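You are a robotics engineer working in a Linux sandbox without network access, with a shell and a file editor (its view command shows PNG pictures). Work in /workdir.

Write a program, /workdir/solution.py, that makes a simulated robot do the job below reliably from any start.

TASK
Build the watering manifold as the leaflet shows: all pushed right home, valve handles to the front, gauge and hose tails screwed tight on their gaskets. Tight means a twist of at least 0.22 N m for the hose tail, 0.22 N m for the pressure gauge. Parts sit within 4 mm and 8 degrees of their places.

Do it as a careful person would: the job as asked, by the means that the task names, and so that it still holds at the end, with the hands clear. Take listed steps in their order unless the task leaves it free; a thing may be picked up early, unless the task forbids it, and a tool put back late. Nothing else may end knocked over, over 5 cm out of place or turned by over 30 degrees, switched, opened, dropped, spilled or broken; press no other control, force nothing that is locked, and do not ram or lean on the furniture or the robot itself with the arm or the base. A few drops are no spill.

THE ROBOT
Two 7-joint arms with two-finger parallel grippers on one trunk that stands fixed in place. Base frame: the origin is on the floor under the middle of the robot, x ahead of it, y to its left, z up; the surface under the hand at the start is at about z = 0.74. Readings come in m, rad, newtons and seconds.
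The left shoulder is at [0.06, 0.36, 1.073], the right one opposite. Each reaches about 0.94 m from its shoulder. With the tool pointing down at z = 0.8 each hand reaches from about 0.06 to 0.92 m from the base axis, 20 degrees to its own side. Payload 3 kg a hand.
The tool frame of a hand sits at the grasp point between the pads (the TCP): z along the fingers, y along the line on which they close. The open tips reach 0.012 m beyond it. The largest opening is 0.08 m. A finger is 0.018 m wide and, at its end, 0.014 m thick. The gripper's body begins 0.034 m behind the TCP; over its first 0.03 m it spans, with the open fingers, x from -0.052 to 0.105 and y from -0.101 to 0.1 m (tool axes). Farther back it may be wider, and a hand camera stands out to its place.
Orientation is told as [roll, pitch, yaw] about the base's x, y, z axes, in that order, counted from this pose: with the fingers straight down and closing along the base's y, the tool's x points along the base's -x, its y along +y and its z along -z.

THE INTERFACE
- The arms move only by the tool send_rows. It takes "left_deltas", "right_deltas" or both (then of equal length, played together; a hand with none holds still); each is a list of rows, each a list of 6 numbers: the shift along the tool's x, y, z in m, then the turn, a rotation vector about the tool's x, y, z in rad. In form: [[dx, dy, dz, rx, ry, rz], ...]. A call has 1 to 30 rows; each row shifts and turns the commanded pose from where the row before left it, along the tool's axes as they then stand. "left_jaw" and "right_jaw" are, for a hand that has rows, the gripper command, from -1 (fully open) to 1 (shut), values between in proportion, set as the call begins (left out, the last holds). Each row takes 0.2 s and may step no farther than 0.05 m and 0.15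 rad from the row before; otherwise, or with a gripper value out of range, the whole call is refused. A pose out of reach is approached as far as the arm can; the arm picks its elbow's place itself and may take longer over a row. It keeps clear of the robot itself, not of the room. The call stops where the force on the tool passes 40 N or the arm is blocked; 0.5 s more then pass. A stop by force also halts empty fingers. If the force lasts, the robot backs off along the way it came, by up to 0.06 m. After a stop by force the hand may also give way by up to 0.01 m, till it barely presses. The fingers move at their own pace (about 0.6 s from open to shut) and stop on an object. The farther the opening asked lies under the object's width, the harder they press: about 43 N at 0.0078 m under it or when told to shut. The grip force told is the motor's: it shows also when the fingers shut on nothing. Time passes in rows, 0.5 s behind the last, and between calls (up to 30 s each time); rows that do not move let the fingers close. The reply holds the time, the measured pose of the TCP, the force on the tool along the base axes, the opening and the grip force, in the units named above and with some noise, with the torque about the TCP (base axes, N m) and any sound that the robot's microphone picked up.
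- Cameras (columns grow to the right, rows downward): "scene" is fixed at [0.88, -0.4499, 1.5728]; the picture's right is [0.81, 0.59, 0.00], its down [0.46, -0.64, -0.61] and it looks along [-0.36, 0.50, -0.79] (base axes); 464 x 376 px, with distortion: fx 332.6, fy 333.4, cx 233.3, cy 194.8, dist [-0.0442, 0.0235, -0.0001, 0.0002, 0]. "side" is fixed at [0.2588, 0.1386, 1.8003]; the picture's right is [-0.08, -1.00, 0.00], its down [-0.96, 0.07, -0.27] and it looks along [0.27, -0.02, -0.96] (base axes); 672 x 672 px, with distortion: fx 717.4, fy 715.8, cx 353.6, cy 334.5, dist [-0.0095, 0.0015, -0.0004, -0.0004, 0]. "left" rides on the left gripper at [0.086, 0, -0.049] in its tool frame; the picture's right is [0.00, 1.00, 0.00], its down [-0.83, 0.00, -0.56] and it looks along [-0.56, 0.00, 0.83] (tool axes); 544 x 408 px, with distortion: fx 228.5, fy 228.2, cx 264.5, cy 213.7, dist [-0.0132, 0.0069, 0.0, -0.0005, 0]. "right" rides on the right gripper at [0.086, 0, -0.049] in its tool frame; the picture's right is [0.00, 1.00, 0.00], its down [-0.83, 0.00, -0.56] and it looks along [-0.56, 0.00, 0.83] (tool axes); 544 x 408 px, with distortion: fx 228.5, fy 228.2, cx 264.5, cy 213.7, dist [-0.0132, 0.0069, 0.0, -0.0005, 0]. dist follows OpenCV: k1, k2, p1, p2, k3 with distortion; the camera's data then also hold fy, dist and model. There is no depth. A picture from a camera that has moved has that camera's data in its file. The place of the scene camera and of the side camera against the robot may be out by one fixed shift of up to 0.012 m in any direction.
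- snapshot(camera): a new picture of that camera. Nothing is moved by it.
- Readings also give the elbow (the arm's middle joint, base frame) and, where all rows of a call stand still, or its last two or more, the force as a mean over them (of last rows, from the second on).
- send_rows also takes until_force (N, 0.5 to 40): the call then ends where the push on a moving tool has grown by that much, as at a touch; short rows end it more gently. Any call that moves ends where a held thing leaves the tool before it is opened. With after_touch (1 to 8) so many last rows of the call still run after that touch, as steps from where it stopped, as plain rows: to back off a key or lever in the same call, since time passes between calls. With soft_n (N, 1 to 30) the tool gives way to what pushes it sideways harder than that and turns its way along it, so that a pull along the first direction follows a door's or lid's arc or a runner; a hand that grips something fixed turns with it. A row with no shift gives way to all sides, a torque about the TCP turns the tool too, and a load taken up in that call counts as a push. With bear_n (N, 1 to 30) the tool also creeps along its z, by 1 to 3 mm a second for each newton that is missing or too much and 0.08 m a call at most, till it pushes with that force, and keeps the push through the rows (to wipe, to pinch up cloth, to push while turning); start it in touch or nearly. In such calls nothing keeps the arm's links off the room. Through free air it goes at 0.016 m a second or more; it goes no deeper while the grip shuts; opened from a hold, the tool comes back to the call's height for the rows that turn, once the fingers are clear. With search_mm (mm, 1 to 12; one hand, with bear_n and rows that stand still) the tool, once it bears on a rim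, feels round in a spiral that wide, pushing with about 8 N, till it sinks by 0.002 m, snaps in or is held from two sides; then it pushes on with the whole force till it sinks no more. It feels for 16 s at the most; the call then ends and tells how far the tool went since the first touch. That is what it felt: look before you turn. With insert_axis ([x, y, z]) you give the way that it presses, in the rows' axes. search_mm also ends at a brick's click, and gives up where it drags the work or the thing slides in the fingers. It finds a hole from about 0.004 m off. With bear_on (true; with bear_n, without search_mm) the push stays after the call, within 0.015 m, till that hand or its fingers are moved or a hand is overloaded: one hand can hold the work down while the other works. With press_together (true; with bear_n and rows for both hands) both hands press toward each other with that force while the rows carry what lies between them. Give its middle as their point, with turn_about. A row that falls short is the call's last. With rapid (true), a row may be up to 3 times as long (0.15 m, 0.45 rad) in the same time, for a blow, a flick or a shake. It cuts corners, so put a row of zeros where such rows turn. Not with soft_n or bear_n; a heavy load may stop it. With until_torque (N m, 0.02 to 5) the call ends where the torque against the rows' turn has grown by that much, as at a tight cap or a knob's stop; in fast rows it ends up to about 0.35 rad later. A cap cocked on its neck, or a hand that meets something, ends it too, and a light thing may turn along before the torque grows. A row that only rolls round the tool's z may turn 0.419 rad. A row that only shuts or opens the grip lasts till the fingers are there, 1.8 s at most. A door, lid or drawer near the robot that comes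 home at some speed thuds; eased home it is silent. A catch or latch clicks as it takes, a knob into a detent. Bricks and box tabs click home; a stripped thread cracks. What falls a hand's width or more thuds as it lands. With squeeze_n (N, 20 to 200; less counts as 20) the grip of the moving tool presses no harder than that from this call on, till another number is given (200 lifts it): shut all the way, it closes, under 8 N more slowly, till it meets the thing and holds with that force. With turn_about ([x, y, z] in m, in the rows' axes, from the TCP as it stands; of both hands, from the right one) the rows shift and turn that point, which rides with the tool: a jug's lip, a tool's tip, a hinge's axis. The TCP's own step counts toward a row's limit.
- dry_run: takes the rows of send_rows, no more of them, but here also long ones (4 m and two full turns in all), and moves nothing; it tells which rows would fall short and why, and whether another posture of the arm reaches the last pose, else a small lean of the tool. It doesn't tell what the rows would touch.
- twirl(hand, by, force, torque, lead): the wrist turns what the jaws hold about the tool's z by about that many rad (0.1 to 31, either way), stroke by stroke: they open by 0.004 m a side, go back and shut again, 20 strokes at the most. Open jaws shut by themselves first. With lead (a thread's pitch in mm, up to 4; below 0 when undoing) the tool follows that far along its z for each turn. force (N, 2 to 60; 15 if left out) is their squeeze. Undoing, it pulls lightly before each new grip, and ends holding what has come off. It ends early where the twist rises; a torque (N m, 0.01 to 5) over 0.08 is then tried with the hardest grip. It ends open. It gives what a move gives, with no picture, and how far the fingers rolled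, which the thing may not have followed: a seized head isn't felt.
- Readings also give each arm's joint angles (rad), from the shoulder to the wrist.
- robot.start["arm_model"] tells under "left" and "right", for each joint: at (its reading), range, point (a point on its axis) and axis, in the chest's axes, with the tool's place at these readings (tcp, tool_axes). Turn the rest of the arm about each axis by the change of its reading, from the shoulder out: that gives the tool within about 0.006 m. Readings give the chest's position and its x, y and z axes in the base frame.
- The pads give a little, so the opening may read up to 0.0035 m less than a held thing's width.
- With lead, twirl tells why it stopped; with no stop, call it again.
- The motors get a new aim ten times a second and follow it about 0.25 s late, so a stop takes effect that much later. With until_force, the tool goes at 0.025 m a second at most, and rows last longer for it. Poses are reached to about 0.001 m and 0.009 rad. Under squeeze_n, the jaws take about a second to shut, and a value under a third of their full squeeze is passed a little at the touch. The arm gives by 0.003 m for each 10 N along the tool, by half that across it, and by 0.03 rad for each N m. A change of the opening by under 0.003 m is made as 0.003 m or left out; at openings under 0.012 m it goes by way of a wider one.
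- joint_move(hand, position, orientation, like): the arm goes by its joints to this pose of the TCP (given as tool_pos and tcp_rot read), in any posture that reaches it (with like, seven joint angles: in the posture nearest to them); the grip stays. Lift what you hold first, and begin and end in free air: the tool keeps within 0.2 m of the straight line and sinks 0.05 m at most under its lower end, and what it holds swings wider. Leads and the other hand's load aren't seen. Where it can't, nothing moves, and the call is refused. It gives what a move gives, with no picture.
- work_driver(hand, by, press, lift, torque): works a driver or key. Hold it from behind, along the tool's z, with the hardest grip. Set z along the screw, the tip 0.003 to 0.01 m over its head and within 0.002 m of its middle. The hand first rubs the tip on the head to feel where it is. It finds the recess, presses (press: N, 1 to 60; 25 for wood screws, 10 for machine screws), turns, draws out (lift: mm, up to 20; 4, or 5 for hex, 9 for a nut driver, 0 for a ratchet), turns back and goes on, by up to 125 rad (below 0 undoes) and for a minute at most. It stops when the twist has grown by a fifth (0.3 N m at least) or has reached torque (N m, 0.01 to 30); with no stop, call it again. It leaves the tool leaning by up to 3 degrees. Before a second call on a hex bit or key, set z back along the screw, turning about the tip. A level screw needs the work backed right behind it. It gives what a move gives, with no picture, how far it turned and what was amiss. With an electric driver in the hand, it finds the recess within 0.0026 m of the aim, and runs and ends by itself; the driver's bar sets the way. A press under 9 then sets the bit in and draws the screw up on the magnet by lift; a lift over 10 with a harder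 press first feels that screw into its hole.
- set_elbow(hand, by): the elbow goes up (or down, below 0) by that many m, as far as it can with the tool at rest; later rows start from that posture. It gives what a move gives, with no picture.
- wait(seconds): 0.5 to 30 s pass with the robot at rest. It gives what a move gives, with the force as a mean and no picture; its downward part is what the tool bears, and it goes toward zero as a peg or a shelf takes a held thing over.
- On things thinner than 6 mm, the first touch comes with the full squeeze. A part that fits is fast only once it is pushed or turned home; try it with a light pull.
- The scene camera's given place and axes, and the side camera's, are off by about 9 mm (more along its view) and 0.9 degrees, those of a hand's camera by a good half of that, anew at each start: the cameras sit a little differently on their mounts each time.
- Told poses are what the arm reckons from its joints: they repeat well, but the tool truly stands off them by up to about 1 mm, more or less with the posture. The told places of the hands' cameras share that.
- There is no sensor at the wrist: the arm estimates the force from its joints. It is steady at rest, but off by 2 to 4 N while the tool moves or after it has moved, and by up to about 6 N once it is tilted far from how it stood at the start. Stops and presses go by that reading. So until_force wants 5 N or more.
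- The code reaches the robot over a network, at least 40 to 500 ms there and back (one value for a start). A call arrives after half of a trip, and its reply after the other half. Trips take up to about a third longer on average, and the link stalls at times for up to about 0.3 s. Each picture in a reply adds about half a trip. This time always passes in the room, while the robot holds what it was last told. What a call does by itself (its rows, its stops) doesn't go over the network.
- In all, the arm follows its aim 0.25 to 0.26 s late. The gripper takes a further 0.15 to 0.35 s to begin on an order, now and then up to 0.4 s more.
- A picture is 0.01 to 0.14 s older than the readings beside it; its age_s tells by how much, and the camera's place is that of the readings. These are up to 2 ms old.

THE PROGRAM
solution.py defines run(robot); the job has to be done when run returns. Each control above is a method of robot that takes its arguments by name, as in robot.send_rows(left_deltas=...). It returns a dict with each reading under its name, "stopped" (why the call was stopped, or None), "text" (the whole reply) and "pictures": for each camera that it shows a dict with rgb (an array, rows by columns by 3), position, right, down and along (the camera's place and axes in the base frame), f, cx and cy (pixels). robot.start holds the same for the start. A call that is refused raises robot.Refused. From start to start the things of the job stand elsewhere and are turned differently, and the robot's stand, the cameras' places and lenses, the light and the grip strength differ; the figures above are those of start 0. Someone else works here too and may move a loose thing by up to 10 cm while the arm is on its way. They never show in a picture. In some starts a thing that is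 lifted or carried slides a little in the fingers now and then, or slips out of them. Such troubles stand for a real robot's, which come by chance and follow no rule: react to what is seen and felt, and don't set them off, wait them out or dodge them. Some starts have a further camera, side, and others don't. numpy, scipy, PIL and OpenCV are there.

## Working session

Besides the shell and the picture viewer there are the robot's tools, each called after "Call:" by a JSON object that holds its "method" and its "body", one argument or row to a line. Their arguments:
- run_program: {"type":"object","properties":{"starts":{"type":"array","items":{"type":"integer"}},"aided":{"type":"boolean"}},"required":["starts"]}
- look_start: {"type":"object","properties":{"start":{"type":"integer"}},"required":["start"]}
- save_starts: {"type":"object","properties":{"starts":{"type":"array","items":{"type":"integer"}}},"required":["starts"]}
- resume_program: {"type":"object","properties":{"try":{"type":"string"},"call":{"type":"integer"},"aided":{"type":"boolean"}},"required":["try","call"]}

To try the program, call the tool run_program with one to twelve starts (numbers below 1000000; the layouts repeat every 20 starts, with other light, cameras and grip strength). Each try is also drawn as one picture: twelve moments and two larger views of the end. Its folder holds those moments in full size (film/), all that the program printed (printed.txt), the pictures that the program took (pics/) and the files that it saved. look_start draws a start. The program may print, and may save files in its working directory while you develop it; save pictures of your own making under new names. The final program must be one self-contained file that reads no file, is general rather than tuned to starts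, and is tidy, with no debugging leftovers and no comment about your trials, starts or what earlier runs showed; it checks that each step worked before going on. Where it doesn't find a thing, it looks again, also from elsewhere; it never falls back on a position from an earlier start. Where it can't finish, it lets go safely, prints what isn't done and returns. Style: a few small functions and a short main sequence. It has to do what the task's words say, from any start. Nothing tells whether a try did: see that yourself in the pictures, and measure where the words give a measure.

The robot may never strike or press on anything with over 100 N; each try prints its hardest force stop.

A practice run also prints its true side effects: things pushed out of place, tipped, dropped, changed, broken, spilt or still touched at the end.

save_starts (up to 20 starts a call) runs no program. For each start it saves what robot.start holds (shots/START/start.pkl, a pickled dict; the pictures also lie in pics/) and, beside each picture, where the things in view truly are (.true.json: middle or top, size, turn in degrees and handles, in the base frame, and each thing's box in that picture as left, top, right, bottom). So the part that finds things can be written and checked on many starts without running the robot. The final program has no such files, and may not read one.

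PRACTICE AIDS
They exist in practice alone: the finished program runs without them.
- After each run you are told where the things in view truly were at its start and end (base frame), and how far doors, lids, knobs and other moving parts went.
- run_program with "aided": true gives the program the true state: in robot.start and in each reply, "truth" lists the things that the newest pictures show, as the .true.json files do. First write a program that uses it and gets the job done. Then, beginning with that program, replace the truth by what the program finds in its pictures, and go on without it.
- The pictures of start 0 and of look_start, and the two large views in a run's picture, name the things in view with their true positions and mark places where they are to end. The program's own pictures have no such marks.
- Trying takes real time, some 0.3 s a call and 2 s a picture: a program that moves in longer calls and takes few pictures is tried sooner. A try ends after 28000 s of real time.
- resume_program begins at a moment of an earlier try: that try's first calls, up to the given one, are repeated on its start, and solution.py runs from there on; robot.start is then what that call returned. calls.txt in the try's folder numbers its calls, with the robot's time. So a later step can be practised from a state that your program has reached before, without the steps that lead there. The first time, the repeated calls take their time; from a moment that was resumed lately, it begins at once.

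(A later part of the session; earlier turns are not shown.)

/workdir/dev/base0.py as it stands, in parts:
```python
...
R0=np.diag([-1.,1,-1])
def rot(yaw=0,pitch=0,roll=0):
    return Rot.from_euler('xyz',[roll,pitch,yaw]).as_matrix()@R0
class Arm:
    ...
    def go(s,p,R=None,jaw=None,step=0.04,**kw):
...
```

```bash
cd /workdir; ls -R runs/003_start0; cut -c1-900 runs/003_start0/printed.txt | head -50; cat runs/003_start0/calls.txt | cut -c1-200; python3 -c "
import cv2, numpy as np, glob
fs=sorted(glob.glob('runs/003_start0/pics/*_right.png'))[1:]+sorted(glob.glob('runs/003_start0/pics/*_left.png'))[1:]
print(fs)
ims=[cv2.resize(cv2.imread(f),None,fx=1.6,fy=1.6,interpolation=cv2.INTER_CUBIC) for f in fs]
cv2.imwrite('v/a.png',np.vstack([np.hstack(ims[1:3]),np.hstack(ims[3:5])]))
cv2.imwrite('v/b.png',np.vstack([np.hstack(ims[5:7]),np.hstack([ims[7],ims[0]])]))
"
```

```text
runs/003_start0:
calls.txt
film
film.png
log.pkl
pics
printed.txt
solution.py

runs/003_start0/film:
00_0s.png
01_0s.png
02_6s.png
03_6s.png
04_6s.png
05_6s.png
06_12s.png
07_12s.png
08_12s.png
09_12s.png
10_14s.png
11_14s.png

runs/003_start0/pics:
000_left.json
000_left.png
000_right.json
000_right.png
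000_scene.json
000_scene.png
000_side.json
000_side.png
002_right.json
002_right.png
005_right.json
005_right.png
007_right.json
007_right.png
010_right.json
010_right.png
012_right.json
012_right.png
014_right.json
014_right.png
017_right.json
017_right.png
019_left.json
019_left.png
020_side.json
020_side.png
['Refused', 'start']
right go [ 0.45 -0.1   1.  ] err [-0.3 -0.2  0.1] [ 0.    -0.002  0.003] F [-0.2, 2.6, -1.8] w 0.08 stop None t 1.2 real 0.5 []
t: 1.2
left_tool_pos: [0.5064, 0.4041, 1.0823]
left_tcp_rot: [0.0, 0.0, 0.0]
left_wrist_force: [0.1, -0.2, -0.1]
left_torque: [0.07, 0.0, -0.04]
left_width: 0.08
left_grip_force: 0.0
left_joint angles: [-0.077, -0.305, -0.019, 2.372, -0.007, 1.075, -0.093]
left_elbow: [0.043, 0.3599, 1.399]
right_tool_pos: [0.4497, -0.1002, 1.0001]
right_tcp_rot: [0.0, -0.002, 0.003]
right_wrist_force: [-0.2, 2.6, -1.8]
right_torque: [0.04, 0.15, -0.18]
right_width: 0.08
right_grip_force: 0.0
right_joint angles: [0.567, -0.141, 0.021, 2.431, 0.003, 0.852, 0.581]
right_elbow: [0.0901, -0.3389, 1.3982]
right joints allow a turn about the tool's z of: [1.396, -4.189]
chest position: [0.0002, 0.0, 1.0729]
chest axes: [[1.0, 0.0, 0.0001], [0.0, 1.0, 0.0], [-0.0001, 0.0, 1.0]]
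dict_keys(['stopped', 'text', 't', 'left_tool_pos', 'left_tcp_rot', 'left_wrist_force', 'left_torque', 'left_width', 'left_grip_force', 'left_joint angles', 'left_elbow', 'right_tool_pos', 'right_tcp_rot', 'right_wrist_force', 'right_torque', 'right_width', 'right_grip_force', 'right_joint angles', 'right_elbow', "right joints allow a turn about the tool's z of", 'chest position', 'chest axes', 'truth', 'pictures'])
snap 0.40574193000793457 ['stopped', 'text', 'taken', 'truth', 'pictures']
taken
{'stopped': None, 'text': 'every row is in reach', 'every row is in reach': '', 'truth': [{'name': 'white riser', 'centre': [0.524, 0.283, 0.775], 'size': [0.026, 0.026, 0.07], 'yaw': 79.0, 'tilt': 0, 'foot_top_z': [0.74, 0.81]}, {'name': 'red outlet valve', 'centre': [0.756, 0.37, 0.778], 'size': [0.041, 0.062, 0.076], 'yaw': -83.0, 'tilt': 0, 'foot_top_z': [0.74, 0.816]}, {'name': 'black gasket', 'centre': [0.516, 0.181, 0.761], 'size': [0.034, 0.034, 0.004], 'yaw': -94.0, 'tilt': 0, 'foot_top_z': [0.759, 0.762]}, {'name': 'white riser', 'centre': [0.669, 0.391, 0.775], 'size': [0.026, 0.026, 0.07], 'yaw': -35.0, 'tilt': 0, 'foot_top_z': [0.74, 0.81]}, {'name': 'blue outlet valve', 'centre': [0.533, 0.436, 0.778], 'size': [0.041, 0.062, 0.076], 'yaw': -83.0, 'tilt': 0, 'foot_top_z': [0.74, 0.816]}, {'name': 'black gasket', 'centre': [0.512, 0.116, 0.761], 'size': [0.034, 0.034, 0.004],
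right go [0.47 0.05 0.85] err [-1.1  0.3  0.7] [-0.004 -0.002  0.004] F [0.4, 1.0, 0.1] w 0.08 stop None t 3.0 real 0.6 []
snap 0.40084004402160645 ['stopped', 'text', 'taken', 'truth', 'pictures']
right go [0.5  0.05 0.81] err [-0.1  0.4  0.3] [0.    0.    0.004] F [-0.5, 1.0, -0.8] w 0.08 stop None t 4.1 real 0.4 []
snap 0.3514108657836914 ['stopped', 'text', 'taken', 'truth', 'pictures']
right go [0.46 0.05 0.83] err [ 0.2 -0.3  0.8] [0.0028 0.006  0.0029] F [2.1, -0.6, -2.2] w 0.08 stop None t 6.1 real 0.8 []
snap 0.5059752464294434 ['stopped', 'text', 'taken', 'truth', 'pictures']
right go [ 0.46 -0.12  0.88] err [-0.3  0.3  1.3] [0.005 0.002 0.002] F [1.1, 1.9, -2.0] w 0.08 stop None t 8.1 real 0.7 []
snap 0.4173159599304199 ['stopped', 'text', 'taken', 'truth', 'pictures']
right go [ 0.5  -0.22  0.83] err [-0.3 -0.2  1.1] [0.0041 0.005  0.0038] F [1.7, 1.6, -1.0] w 0.08 stop None t 9.8 real 0.6 []
snap 0.3730790615081787 ['stopped', 'text', 'taken', 'truth', 'pictures']
right go [ 0.45 -0.3   1.  ] err [-0.1  0.2  0.5] [-0.002 -0.005  0.004] F [0.8, 1.6, -2.6] w 0.08 stop None t 11.9 real 0.7 []
snap 0.46724700927734375 ['stopped', 'text', 'taken', 'truth', 'pictures']
left go [0.4   0.283 0.88 ] err [-0.2 -0.4 -0.2] [ 0.002 -0.002  0.   ] F [0.5, 1.2, 0.8] w 0.08 stop None t 13.9 real 0.7 []
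snap 0.3780195713043213 ['stopped', 'text', 'taken', 'truth', 'pictures']
snap 0.5961737632751465 ['stopped', 'text', 'taken', 'truth', 'pictures']
1 1.2 s send_rows
2 1.2 s snapshot
3 1.3 s dry_run
4 3.0 s send_rows
5 3.1 s snapshot
6 4.1 s send_rows
7 4.1 s snapshot
8 6.1 s send_rows
9 6.2 s snapshot
10 8.1 s send_rows
11 8.2 s snapshot
12 9.8 s send_rows
13 9.9 s snapshot
14 11.9 s send_rows
15 11.9 s snapshot
16 13.9 s send_rows
17 14.0 s snapshot
18 14.0 s snapshot
['runs/003_start0/pics/002_right.png', 'runs/003_start0/pics/005_right.png', 'runs/003_start0/pics/007_right.png', 'runs/003_start0/pics/010_right.png', 'runs/003_start0/pics/012_right.png', 'runs/003_start0/pics/014_right.png', 'runs/003_start0/pics/017_right.png', 'runs/003_start0/pics/019_left.png']
```

View /workdir/v/a.png

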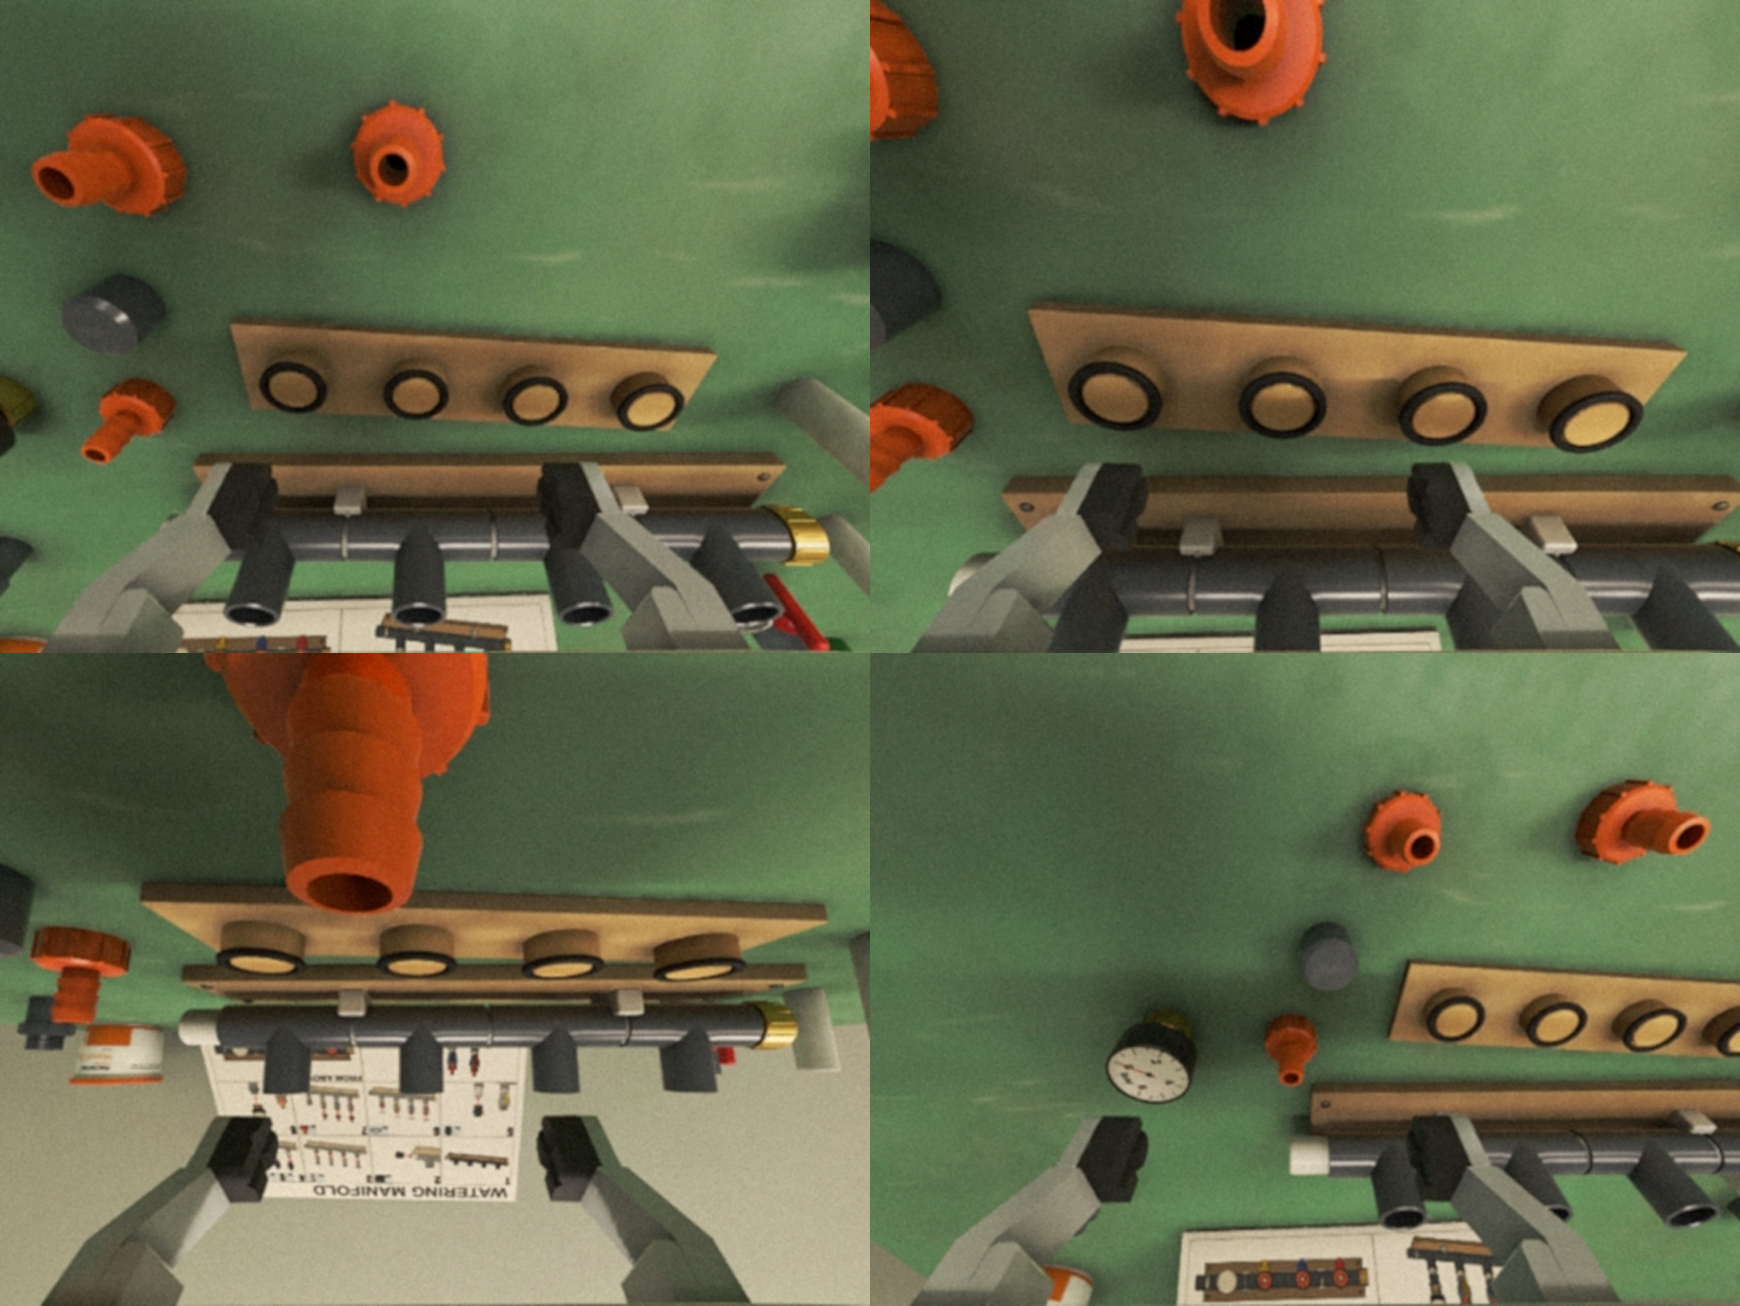

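View /workdir/v/b.png

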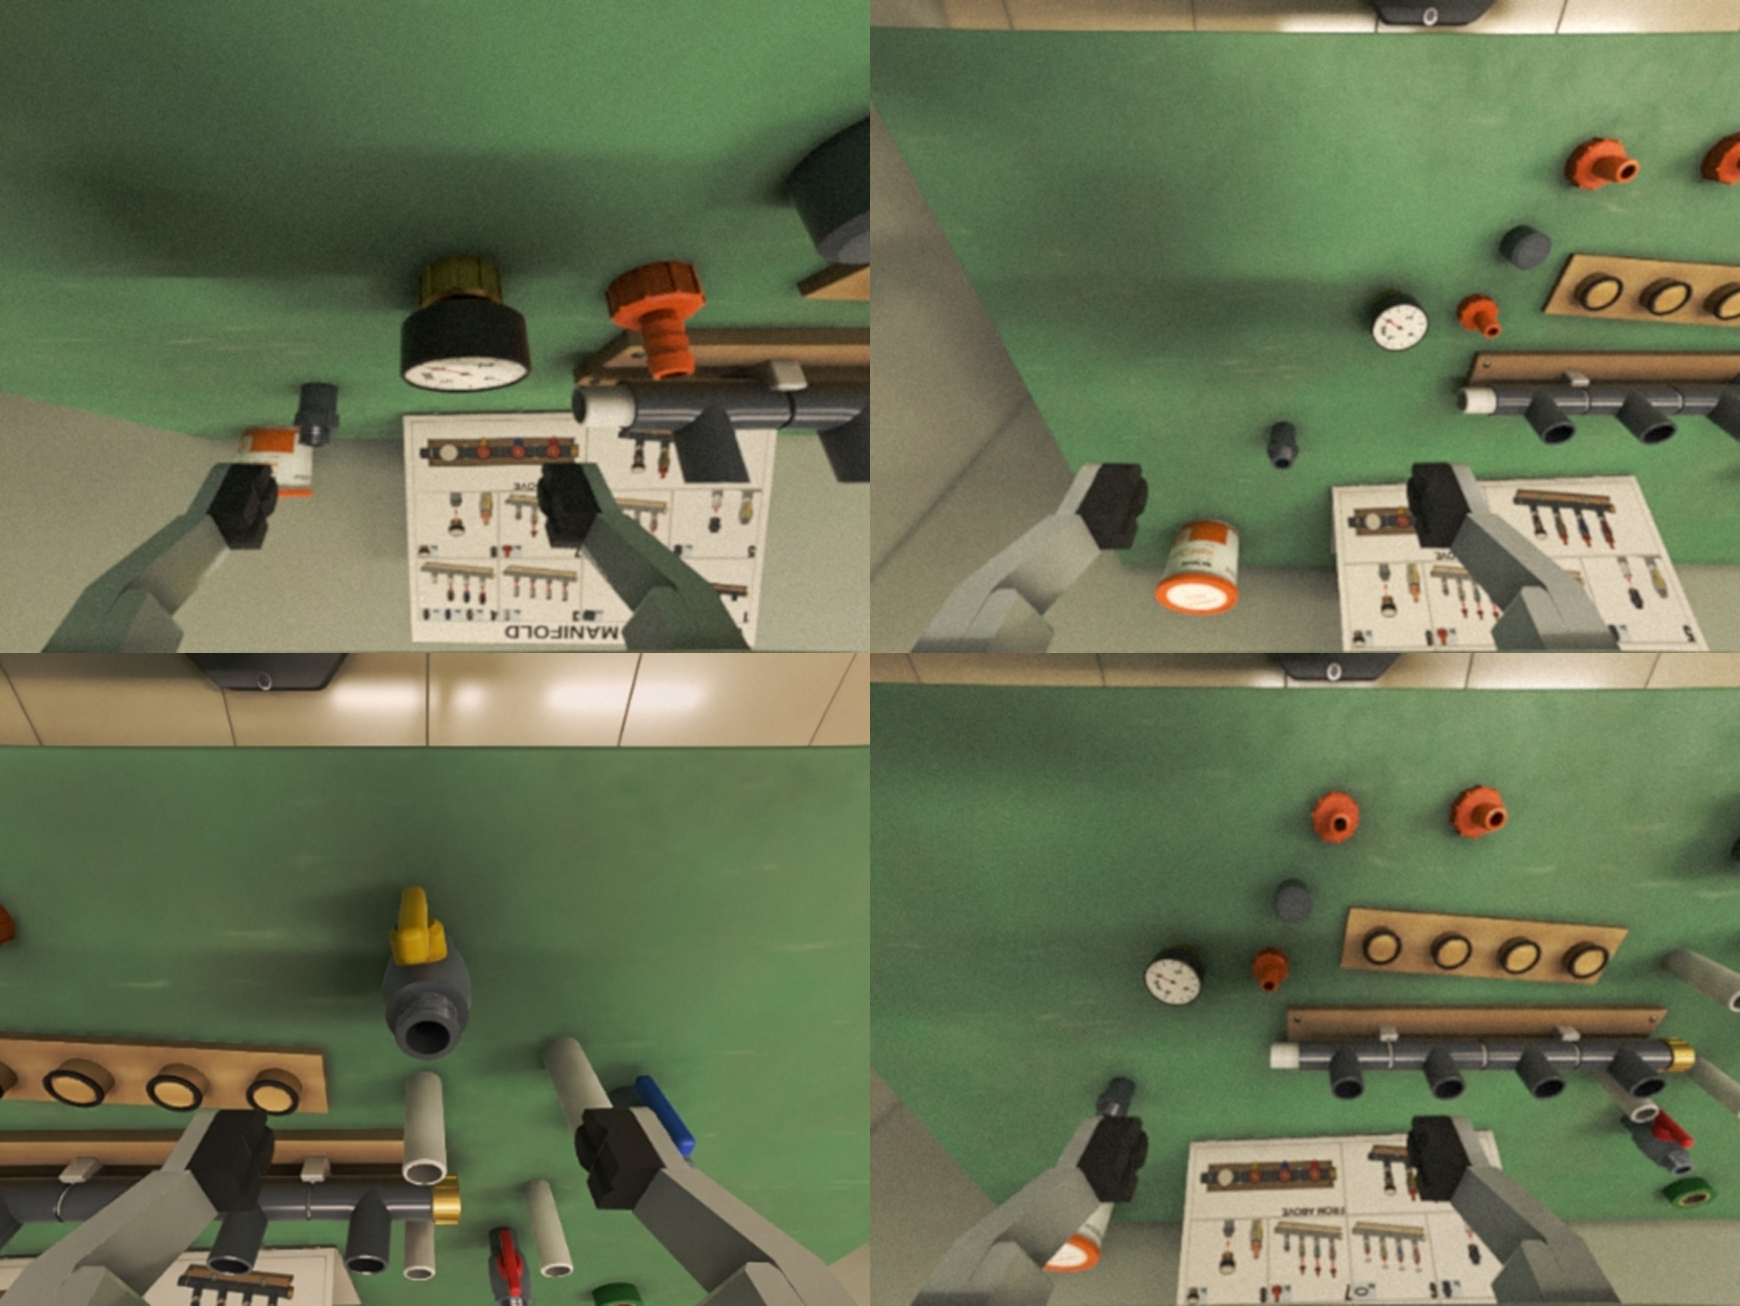

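View /workdir/runs/003_start0/film.png

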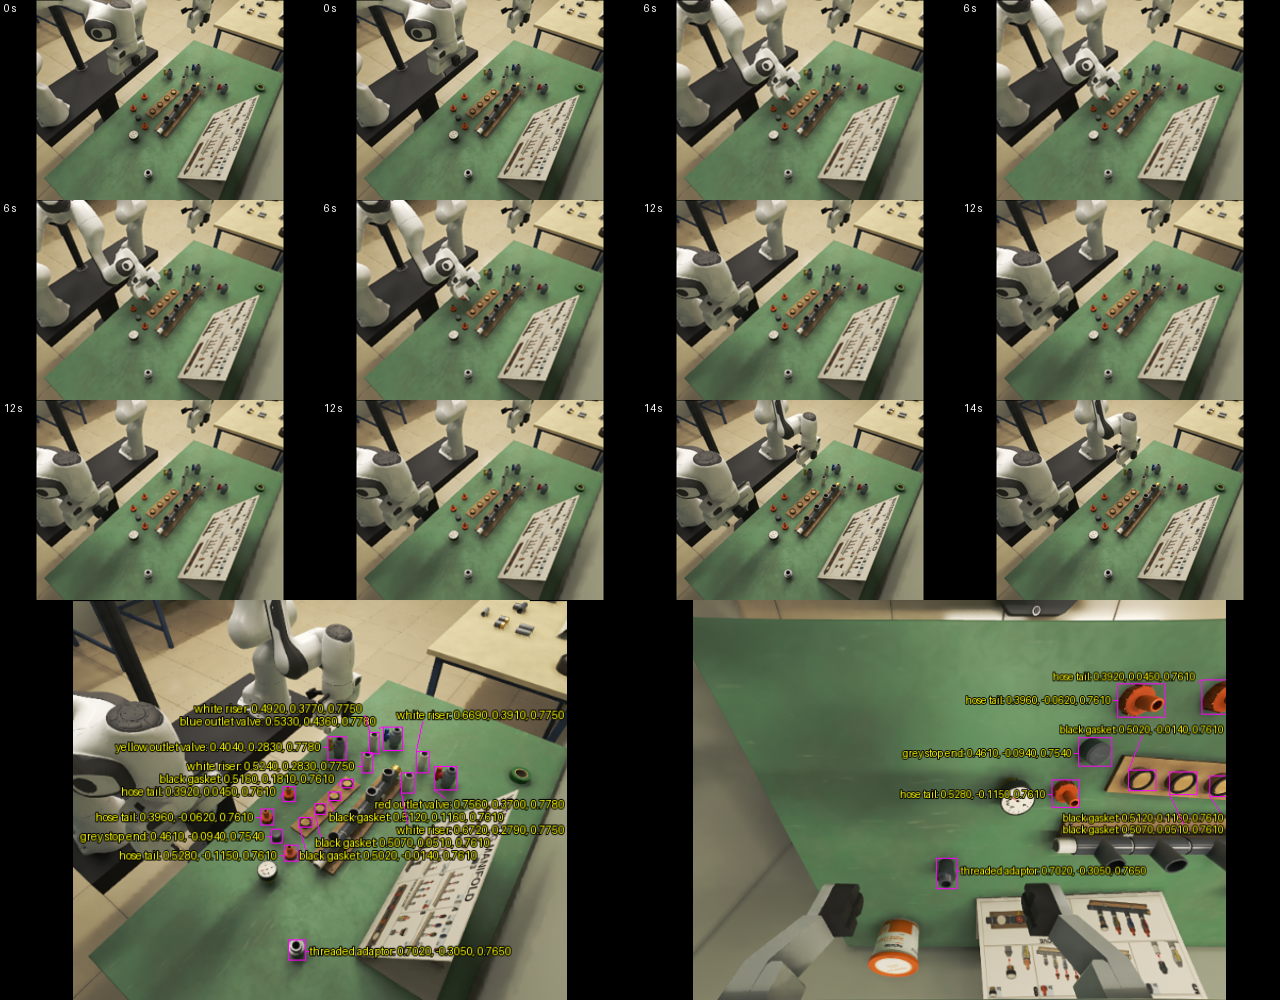

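```bash
cd /workdir; sed -i 's/^        print(s.n,.go.*/        if s.last["stopped"] or np.linalg.norm(mp-s.p)>0.003: print(s.n,"go",np.round(p,4),"err",np.round((mp-s.p)*1e3,1),np.round(Rot.from_matrix(mR@R.T).as_rotvec(),4),"F",s.last[s.n+"_wrist_force"],"stop",s.last["stopped"])/' dev/base0.py
cat dev/base0.py - > solution.py <<'E'
def run(robot):
    L=Arm(robot,'left');Rr=Arm(robot,'right')
    log=[]
    def snap(a,tag,cam=None):
        w=robot.wait(seconds=0.5)
        r=robot.snapshot(camera=cam or a.n); log.append(dict(tag=tag,cam=cam or a.n,pic=r['pictures'][cam or a.n],read={k:v for k,v in w.items() if k not in('text','pictures')})); return r
    def look(a,t,d,yaw,pitch,tag):
        R=rot(yaw,pitch)
        cam=np.array(t)-d*(R@np.array([-0.562,0,0.827]))
        p=cam-R@np.array([0.086,0,-0.049])
        a.go(p,R); snap(a,tag)
    L.go([0.4,0.5,1.05])
    B=[0.509,0.083,0.76]
    for yaw,pitch,d in [(0,0,.26),(0,.6,.2),(1.2,.3,.22),(2.2,0,.26),(-0.6,0.2,.22),(0,-0.2,.3)]:
        look(Rr,B,d,yaw,pitch,'cal')
    for y in (0.15,0.05,-0.05,-0.12):
        look(Rr,[0.62,y,0.80],0.2,0,0.3,'man')
    look(Rr,[0.62,-0.11,0.78],0.22,1.57,0.0,'man')
    Rr.go([0.46,-0.1,0.95],rot(0,0))
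    Rr.go([0.55,-0.05,0.88],rot(0,-0.8)); snap(Rr,'side')
    Rr.go([0.55,-0.1,0.95],rot(1.57,0))
    Rr.go([0.62,-0.2,0.86],rot(1.57,-0.8)); snap(Rr,'side')
    Rr.go([0.64,-0.305,0.90],rot(0,0))
    Rr.go([0.67,-0.305,0.83],rot(0,-0.6)); snap(Rr,'adapt')
    Rr.go([0.702,-0.305,0.81],rot(0,0)); snap(Rr,'adapt')
    Rr.go([0.702,-0.305,0.88],rot(0,0)); snap(Rr,'adapt')
    Rr.go([0.45,-0.3,1.05],rot())
    for yaw,pitch,d in [(0,0,.26),(0,.6,.2),(-1.2,.3,.22),(-2.2,0,.26),(0.6,0.2,.22),(0,-0.2,.3)]:
        look(L,B,d,yaw,pitch,'cal')
    L.go([0.404,0.283,0.95],rot(0))
    L.go([0.404,0.283,0.85],rot(0));snap(L,'valve')
    L.go([0.404,0.283,0.95],rot(-1.4))
    L.go([0.404,0.283,0.85],rot(-1.4));snap(L,'valve')
    L.go([0.404,0.283,0.88],rot(-1.4,-0.6));snap(L,'valve')
    L.go([0.404,0.283,0.95],rot(0))
    L.go([0.404,0.283,0.795],rot(0.15))
    L.go([0.404,0.283,0.795],jaw=1); snap(L,'held')
    L.go([0.404,0.283,1.0]);snap(L,'held')
    L.go([0.45,0.15,1.0],rot(0));
    Rr.go([0.45,-0.1,0.95],rot(1.57,-0.9)); 
    Rr.go([0.45,0.07,0.99],rot(1.57,-0.97-0.4)); snap(Rr,'heldside');print(L.last['left_width'])
    pickle.dump(log,open('log.pkl','wb'))
E
python3 - <<'E'
import re
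s=open('/workdir/solution.py').read()
s=s.replace("Rr.go([0.45,0.07,0.99],rot(1.57,-0.97-0.4)); snap(Rr,'heldside');print(L.last['left_width'])","snap(Rr,'heldside');print(L.last['left_width'])")
s=s.replace("Rr.go([0.45,-0.1,0.95],rot(1.57,-0.9)); ","Rr.go([0.45,-0.1,1.03],rot(1.57,-0.97)); Rr.go([0.45,0.01,1.03]); ")
open('/workdir/solution.py','w').write(s)
E
```

```text
(no output)
```

Call:
{"method": "run_program", "body": {
  "starts": [0],
  "aided": true
}}

```text
start 0: the program ran to its end; ended at 122 s after 95 calls; force stops 0; side effects: mf valve yellow is still touched; picture: runs/004_start0/film.png
truly, at the start (base frame, m): white riser middle [0.524, 0.283, 0.775], turned 79.0 degrees; red outlet valve middle [0.756, 0.37, 0.778], turned -83.0 degrees; black gasket middle [0.516, 0.181, 0.761], turned -94.0 degrees; white riser middle [0.669, 0.391, 0.775], turned -35.0 degrees; blue outlet valve middle [0.533, 0.436, 0.778], turned -83.0 degrees; black gasket middle [0.512, 0.116, 0.761], turned -94.0 degrees; white riser middle [0.672, 0.279, 0.775], turned 74.0 degrees; yellow outlet valve middle [0.404, 0.283, 0.778], turned -81.0 degrees; black gasket middle [0.507, 0.051, 0.761], turned -94.0 degrees; white riser middle [0.492, 0.377, 0.775], turned -22.0 degrees; threaded adaptor middle [0.702, -0.305, 0.765], turned -90.0 degrees; black gasket middle [0.502, -0.014, 0.761], turned -94.0 degrees; grey stop end middle [0.461, -0.094, 0.754], turned 76.0 degrees; hose tail middle [0.392, 0.045, 0.761], turned -66.0 degrees; hose tail middle [0.528, -0.115, 0.761], turned -66.0 degrees; hose tail middle [0.396, -0.062, 0.761], turned -96.0 degrees
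truly, at the end (base frame, m): white riser middle [0.524, 0.283, 0.775], turned 79.0 degrees; red outlet valve middle [0.756, 0.37, 0.778], turned -83.0 degrees; black gasket middle [0.516, 0.181, 0.761], turned -94.0 degrees; white riser middle [0.669, 0.391, 0.775], turned -35.0 degrees; blue outlet valve middle [0.533, 0.436, 0.778], turned -83.0 degrees; black gasket middle [0.512, 0.116, 0.761], turned -94.0 degrees; white riser middle [0.672, 0.279, 0.775], turned 74.0 degrees; yellow outlet valve middle [0.45, 0.15, 0.983], turned -89.0 degrees; black gasket middle [0.507, 0.051, 0.761], turned -94.0 degrees; white riser middle [0.492, 0.377, 0.775], turned -22.0 degrees; threaded adaptor middle [0.702, -0.305, 0.765], turned -90.0 degrees; black gasket middle [0.502, -0.014, 0.761], turned -94.0 degrees; grey stop end middle [0.461, -0.094, 0.754], turned 76.0 degrees; hose tail middle [0.392, 0.045, 0.761], turned -66.0 degrees; hose tail middle [0.528, -0.115, 0.761], turned -66.0 degrees; hose tail middle [0.396, -0.062, 0.761], turned -96.0 degrees
right go [0.6292 0.15   0.919 ] err [-8.9 -2.3 -0.1] [ 0.0019 -0.014   0.0044] F [0.1, 2.6, -1.4] stop None
right go [0.6292 0.05   0.919 ] err [-8.6 -1.1  0.5] [ 0.0048 -0.015   0.0036] F [1.4, 3.0, -1.4] stop None
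right go [ 0.6292 -0.05    0.919 ] err [-8.1 -1.2  0.3] [ 0.0029 -0.016   0.0041] F [-0.4, 2.7, -1.8] stop None
right go [ 0.6292 -0.12    0.919 ] err [-7.1 -1.3 -0.3] [ 0.0029 -0.014   0.0041] F [-0.7, 2.9, -1.1] stop None
right go [ 0.62   -0.1476  0.9129] err [-6.9 -1.6 -0.1] [ 0.    -0.014  0.008] F [1.1, 0.6, -1.1] stop None
right go [ 0.46 -0.1   0.95] err [-7.3 -1.9 -2.5] [-0.004 -0.011 -0.   ] F [1.9, 0.9, -0.7] stop None
right go [ 0.55 -0.05  0.88] err [-6.6 -1.7 -0.7] [ 0.0021 -0.01   -0.0018] F [-0.6, 0.6, -0.7] stop None
right go [ 0.55 -0.1   0.95] err [-8.2 -1.8 -1.9] [ 0.    -0.012  0.004] F [-0.1, 1.8, -1.4] stop None
right go [ 0.62 -0.2   0.86] err [-6.6 -0.1 -1. ] [ 0.0031 -0.0118  0.0038] F [1.8, 1.9, 0.0] stop None
right go [ 0.64  -0.305  0.9  ] err [-6.8 -0.1 -1. ] [-0.002 -0.016  0.004] F [0.9, 2.4, -2.3] stop None
right go [ 0.67  -0.305  0.83 ] err [-5.1 -1.3  0.3] [-0.0033 -0.009   0.0007] F [1.6, 0.2, -0.7] stop None
right go [ 0.702 -0.305  0.81 ] err [-4.8 -1.8  1. ] [ 0.    -0.011  0.002] F [0.3, 2.6, -0.4] stop None
right go [ 0.702 -0.305  0.88 ] err [-5.6 -1.4  0.4] [-0.002 -0.012  0.002] F [2.1, 1.0, -2.6] stop None
right go [ 0.45 -0.3   1.05] err [-8.3 -2.4 -2.6] [ 0.    -0.016  0.002] F [3.0, 2.4, -1.1] stop None
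right go [ 0.45 -0.1   1.03] err [-8.3 -1.9 -2.5] [ 0.0001 -0.0107  0.0043] F [0.7, 1.0, -2.3] stop None
right go [0.45 0.01 1.03] err [-9.  -2.8 -1.5] [-0.002  -0.0079  0.0015] F [-1.1, 0.2, -0.9] stop None
0.0394
```

```bash
cd /workdir; cat > dev/sheet.py <<'E'
import cv2,numpy as np
def sheet(ims,path,cols=3,scale=1.0,labels=None):
    ims=[cv2.resize(i,None,fx=scale,fy=scale,interpolation=cv2.INTER_CUBIC if scale>1 else cv2.INTER_AREA) if scale!=1 else i.copy() for i in ims]
    h=max(i.shape[0] for i in ims);w=max(i.shape[1] for i in ims)
    rows=-(-len(ims)//cols)
    out=np.zeros((rows*h,cols*w,3),np.uint8)
    for k,i in enumerate(ims):
        i=np.ascontiguousarray(i)
        cv2.putText(i,str(labels[k] if labels else k),(4,18),0,0.6,(255,255,0),2)
        out[k//cols*h:k//cols*h+i.shape[0],k%cols*w:k%cols*w+i.shape[1]]=i
    cv2.imwrite(path,out[...,::-1])
E
cp runs/004_start0/log.pkl dev/geo0.pkl; python3 -c "
import sys; sys.path.insert(0,'dev')
from sheet import *; import pickle
L=pickle.load(open('dev/geo0.pkl','rb'))
idx=[i for i,l in enumerate(L) if l['tag']!='cal']
sheet([L[i]['pic']['rgb'] for i in idx],'v/a.png',4,0.9,[f'{i} '+L[i]['tag'] for i in idx])
print(L[3]['pic']['position'],L[3]['pic']['right'],L[3]['read'])
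" | cut -c1-900
```

```text
[ 0.5948 -0.0348  0.9748] [-8.065e-01 -5.913e-01  8.000e-04] {'stopped': None, 't': 14.1, 'left_tool_pos': [0.4001, 0.5001, 1.0499], 'left_tcp_rot': [0.0, 0.0, 0.0], 'left_wrist_force': [0.7, -0.9, -0.7], 'left_mean force': [0.77, -0.81, -0.84], 'left_torque': [0.11, 0.05, -0.1], 'left_width': 0.08, 'left_grip_force': 0.1, 'left_joint angles': [-0.204, -0.546, -0.18, 2.656, -0.108, 1.026, -0.3], 'left_elbow': [-0.0359, 0.3551, 1.3851], 'right_tool_pos': [0.5446, 0.0344, 0.9265], 'right_tcp_rot': [0.0, -0.004, 2.205], 'right_wrist_force': [-0.9, 1.3, -0.9], 'right_mean force': [-0.89, 1.23, -0.96], 'right_torque': [0.01, 0.0, -0.19], 'right_width': 0.08, 'right_grip_force': 0.1, 'right_joint angles': [0.213, 0.449, 0.506, 1.911, -0.279, 0.852, -1.34], 'right_elbow': [0.249, -0.278, 1.326], 'chest position': [0.0003, 0.0, 1.0729], 'chest axes': [[1.0, 0.0, 0.0], [0.0, 1.0, 0.0], [0.0, 0.0,
```

View /workdir/v/a.png

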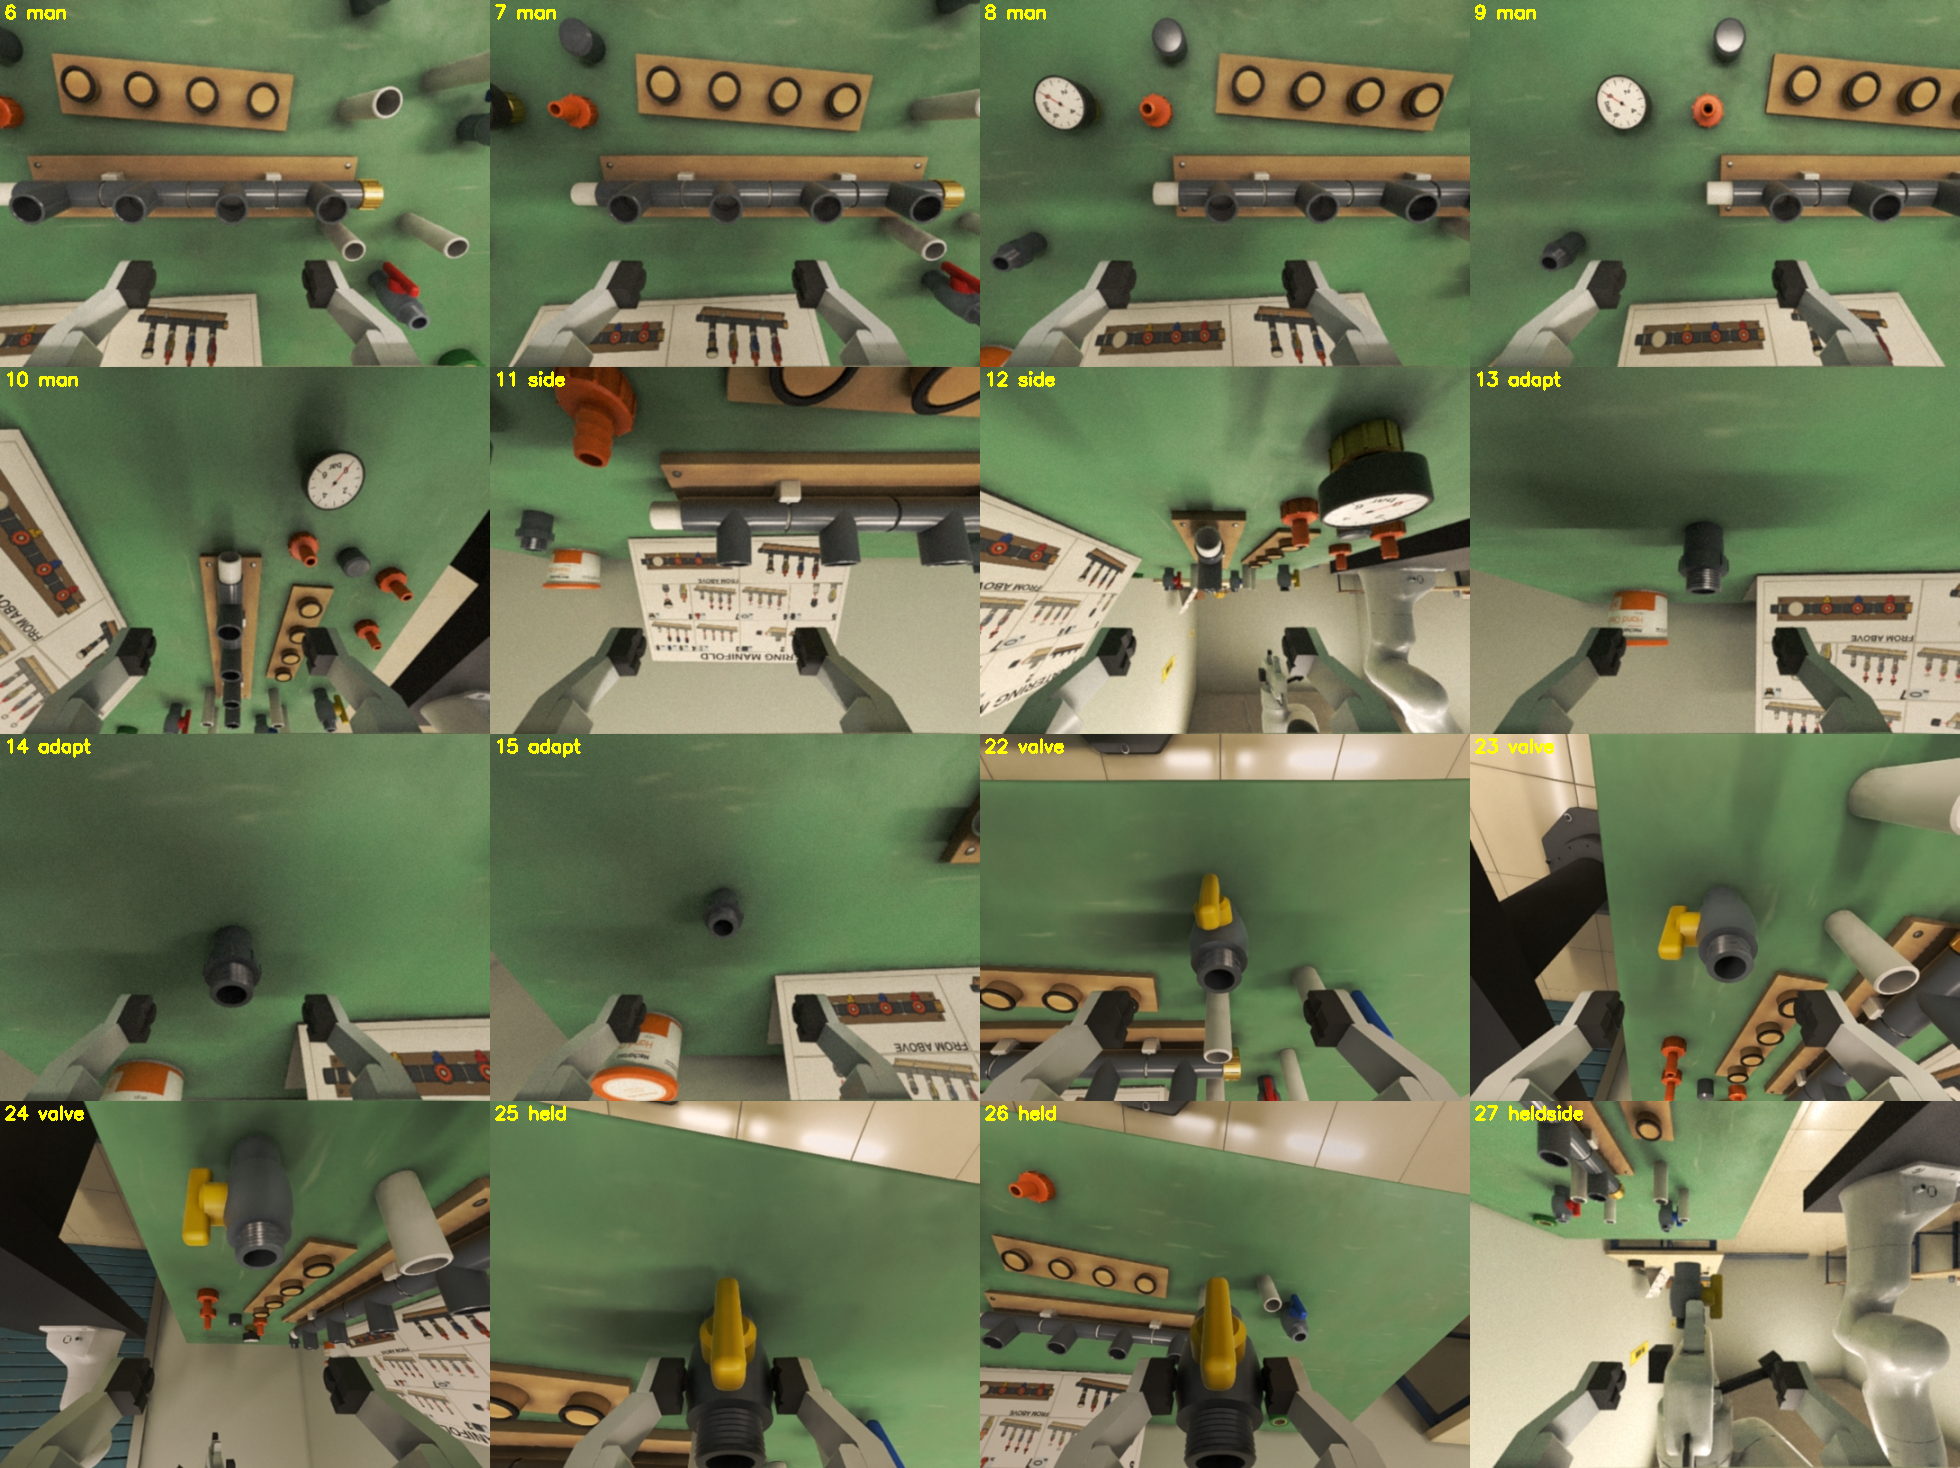

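```bash
cd /workdir; cat > dev/geo.py <<'E'
import numpy as np, cv2, pickle
from scipy.spatial.transform import Rotation as Rot
from scipy.optimize import least_squares
from scipy.ndimage import map_coordinates
class View:
    def __init__(s,pic,mount=np.zeros(6)):
        s.pic=pic; s.rgb=pic['rgb']; s.img=cv2.GaussianBlur(pic['rgb'].astype(np.float32),(0,0),0.7)
        A=np.stack([pic['right'],pic['down'],pic['along']],1); u,_,vt=np.linalg.svd(A); s.R0=u@vt; s.p0=np.array(pic['position'])
        s.set(mount)
    def set(s,m):
        s.R=s.R0@Rot.from_rotvec(m[:3]).as_matrix(); s.p=s.p0+s.R0@m[3:6]
    def proj(s,P):
        c=(np.asarray(P)-s.p)@s.R; z=np.maximum(c[...,2],1e-3); x=c[...,0]/z;y=c[...,1]/z
        k1,k2,p1,p2,_=s.pic['dist']; r=x*x+y*y; g=1+k1*r+k2*r*r
        return np.stack([s.pic['f']*(x*g+2*p1*x*y+p2*(r+2*x*x))+s.pic['cx'],s.pic['fy']*(y*g+p1*(r+2*y*y)+2*p2*x*y)+s.pic['cy']],-1)
    def ray(s,uv):
        K=np.array([[s.pic['f'],0,s.pic['cx']],[0,s.pic['fy'],s.pic['cy']],[0,0,1]])
        n=cv2.undistortPoints(np.asarray(uv,float).reshape(-1,1,2),K,np.array(s.pic['dist'],float)).reshape(-1,2)
        return np.c_[n,np.ones(len(n))]@s.R.T
    def onz(s,uv,z):
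        d=s.ray(uv); return s.p+d*((z-s.p[2])/d[:,2:3])
    def sample(s,uv):
        return np.stack([map_coordinates(s.img[...,c],[uv[...,1],uv[...,0]],order=1,mode='nearest') for c in range(3)],-1)
def ortho(v,origin,ex,ey,w,h,res=0.0002):
    X,Y=np.meshgrid(np.arange(w)*res,np.arange(h)*res)
    P=np.array(origin)+X[...,None]*np.array(ex)+Y[...,None]*np.array(ey)
    uv=v.proj(P).astype(np.float32)
    return cv2.remap(v.rgb,uv[...,0],uv[...,1],cv2.INTER_CUBIC)
E
cat > dev/cal0.py <<'E'
import sys; sys.path.insert(0,'dev')
from geo import *; from sheet import *
L=pickle.load(open('dev/geo0.pkl','rb'))
G=np.array([[0.516,0.181,0.762],[0.512,0.116,0.762],[0.507,0.051,0.762],[0.502,-0.014,0.762]])
th=np.linspace(0,2*np.pi,40,endpoint=False); C=np.c_[np.cos(th),np.sin(th),0*th]
out={}
for cam in ('right','left'):
    V=[View(l['pic']) for l in L if l['cam']==cam and l['tag'] in('cal','man')]
    obs=[]
    for v in V:
        g=v.img[...,0]
        for k in range(4):
            c=v.proj(G[k]); 
            if not(25<c[0]<520 and 25<c[1]<260): continue
            a=v.proj(G[k]+0.010*C);b=v.proj(G[k]+0.015*C)
            best=max(((v.sample(a+[du,dv])[...,0].mean()-2*v.sample(b+[du,dv])[...,0].mean(),du,dv) for du in range(-14,15) for dv in range(-14,15)))
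            obs.append((v,k,c+best[1:]))
    def res(x):
        r=[]
        for v,k,q in obs:
            v.set(x[:6]); r.append(v.proj(np.r_[x[6:8]+(k-1.5)*0.065*np.array([np.sin(x[8]),-np.cos(x[8])]),x[9]])-q)
        return np.ravel(r)
    s=least_squares(res,np.r_[np.zeros(6),0.509,0.083,0,0.762],loss='soft_l1',x_scale=0.01); x=s.x
    print(cam,len(obs),np.round(x,4),np.std(s.fun))
    x=np.r_[x,0.0125,0.065]
    def pts(x,k): return np.r_[x[6:8]+(k-1.5)*x[11]*np.array([np.sin(x[8]),-np.cos(x[8])]),x[9]]+x[10]*C
    for it in range(4):
        E=[]
        for v,k,_ in obs:
            v.set(x[:6]); u=v.proj(pts(x,k)); t=np.roll(u,-1,0)-np.roll(u,1,0); n=np.c_[t[:,1],-t[:,0]]; n/=np.linalg.norm(n,axis=1)[:,None]
            n*=np.sign(((u-u.mean(0))*n).sum(1))[:,None]
            o=np.arange(-3,3.01,0.25); I=v.sample(u[:,None]+o[None,:,None]*n[:,None])[...,0]
            g=-(I[:,4:]-I[:,:-4]); w=np.maximum(g-0.6*g.max(1,keepdims=True),0)+1e-9; off=(w*o[2:-2]).sum(1)/w.sum(1)
            E.append((v,k,u+off[:,None]*n,n))
        def res(y):
            r=[]
            for v,k,q,n in E:
                v.set(y[:6]); r.append(((v.proj(pts(y,k))-q)*n).sum(1))
            return np.concatenate(r)
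        s=least_squares(res,x,loss='soft_l1',f_scale=0.3,x_scale=0.01); x=s.x
    print(cam,np.round(x,5),np.std(s.fun), np.sqrt(np.diag(np.linalg.inv(s.jac.T@s.jac))).round(5))
    out[cam]=x[:6]
pickle.dump(out,open('dev/mount0.pkl','wb'))
E
python3 dev/cal0.py; python3 -c "
import sys; sys.path.insert(0,'dev')
from sheet import *
im=cv2.imread('runs/003_start0/pics/010_right.png')[150:230,120:300,::-1]
im2=cv2.imread('runs/003_start0/pics/007_right.png')[200:280,110:290,::-1]
sheet([im,im2],'v/a.png',1,7)"
```

```text
right 36 [-0.011  -0.0176  0.      0.0102 -0.0059 -0.0128  0.5094  0.0833 -0.0723
  0.7624] 6.151431013331926
right [ 0.00689  0.00517  0.00404  0.00478 -0.00209 -0.0116   0.50919  0.0837
 -0.07638  0.76109  0.01248  0.06506] 0.2517536937164526 [1.96e-03 9.80e-04 5.70e-04 2.70e-04 4.10e-04 4.80e-04 9.00e-05 8.00e-05
 8.20e-04 3.60e-04 3.00e-05 6.00e-05]
left 21 [-3.000e-04  4.200e-03 -3.000e-04 -4.000e-04  3.300e-03  4.300e-03
  5.094e-01  8.280e-02 -7.520e-02  7.608e-01] 0.29033375887004886
left [-0.00165  0.00658  0.00161 -0.00119  0.00307  0.00581  0.50916  0.08293
 -0.07342  0.76112  0.01236  0.06472] 0.19507064171129757 [3.29e-03 2.10e-03 5.93e-03 4.90e-04 6.20e-04 1.73e-03 9.00e-05 9.00e-05
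 6.55e-03 4.60e-04 9.00e-05 4.50e-04]
```

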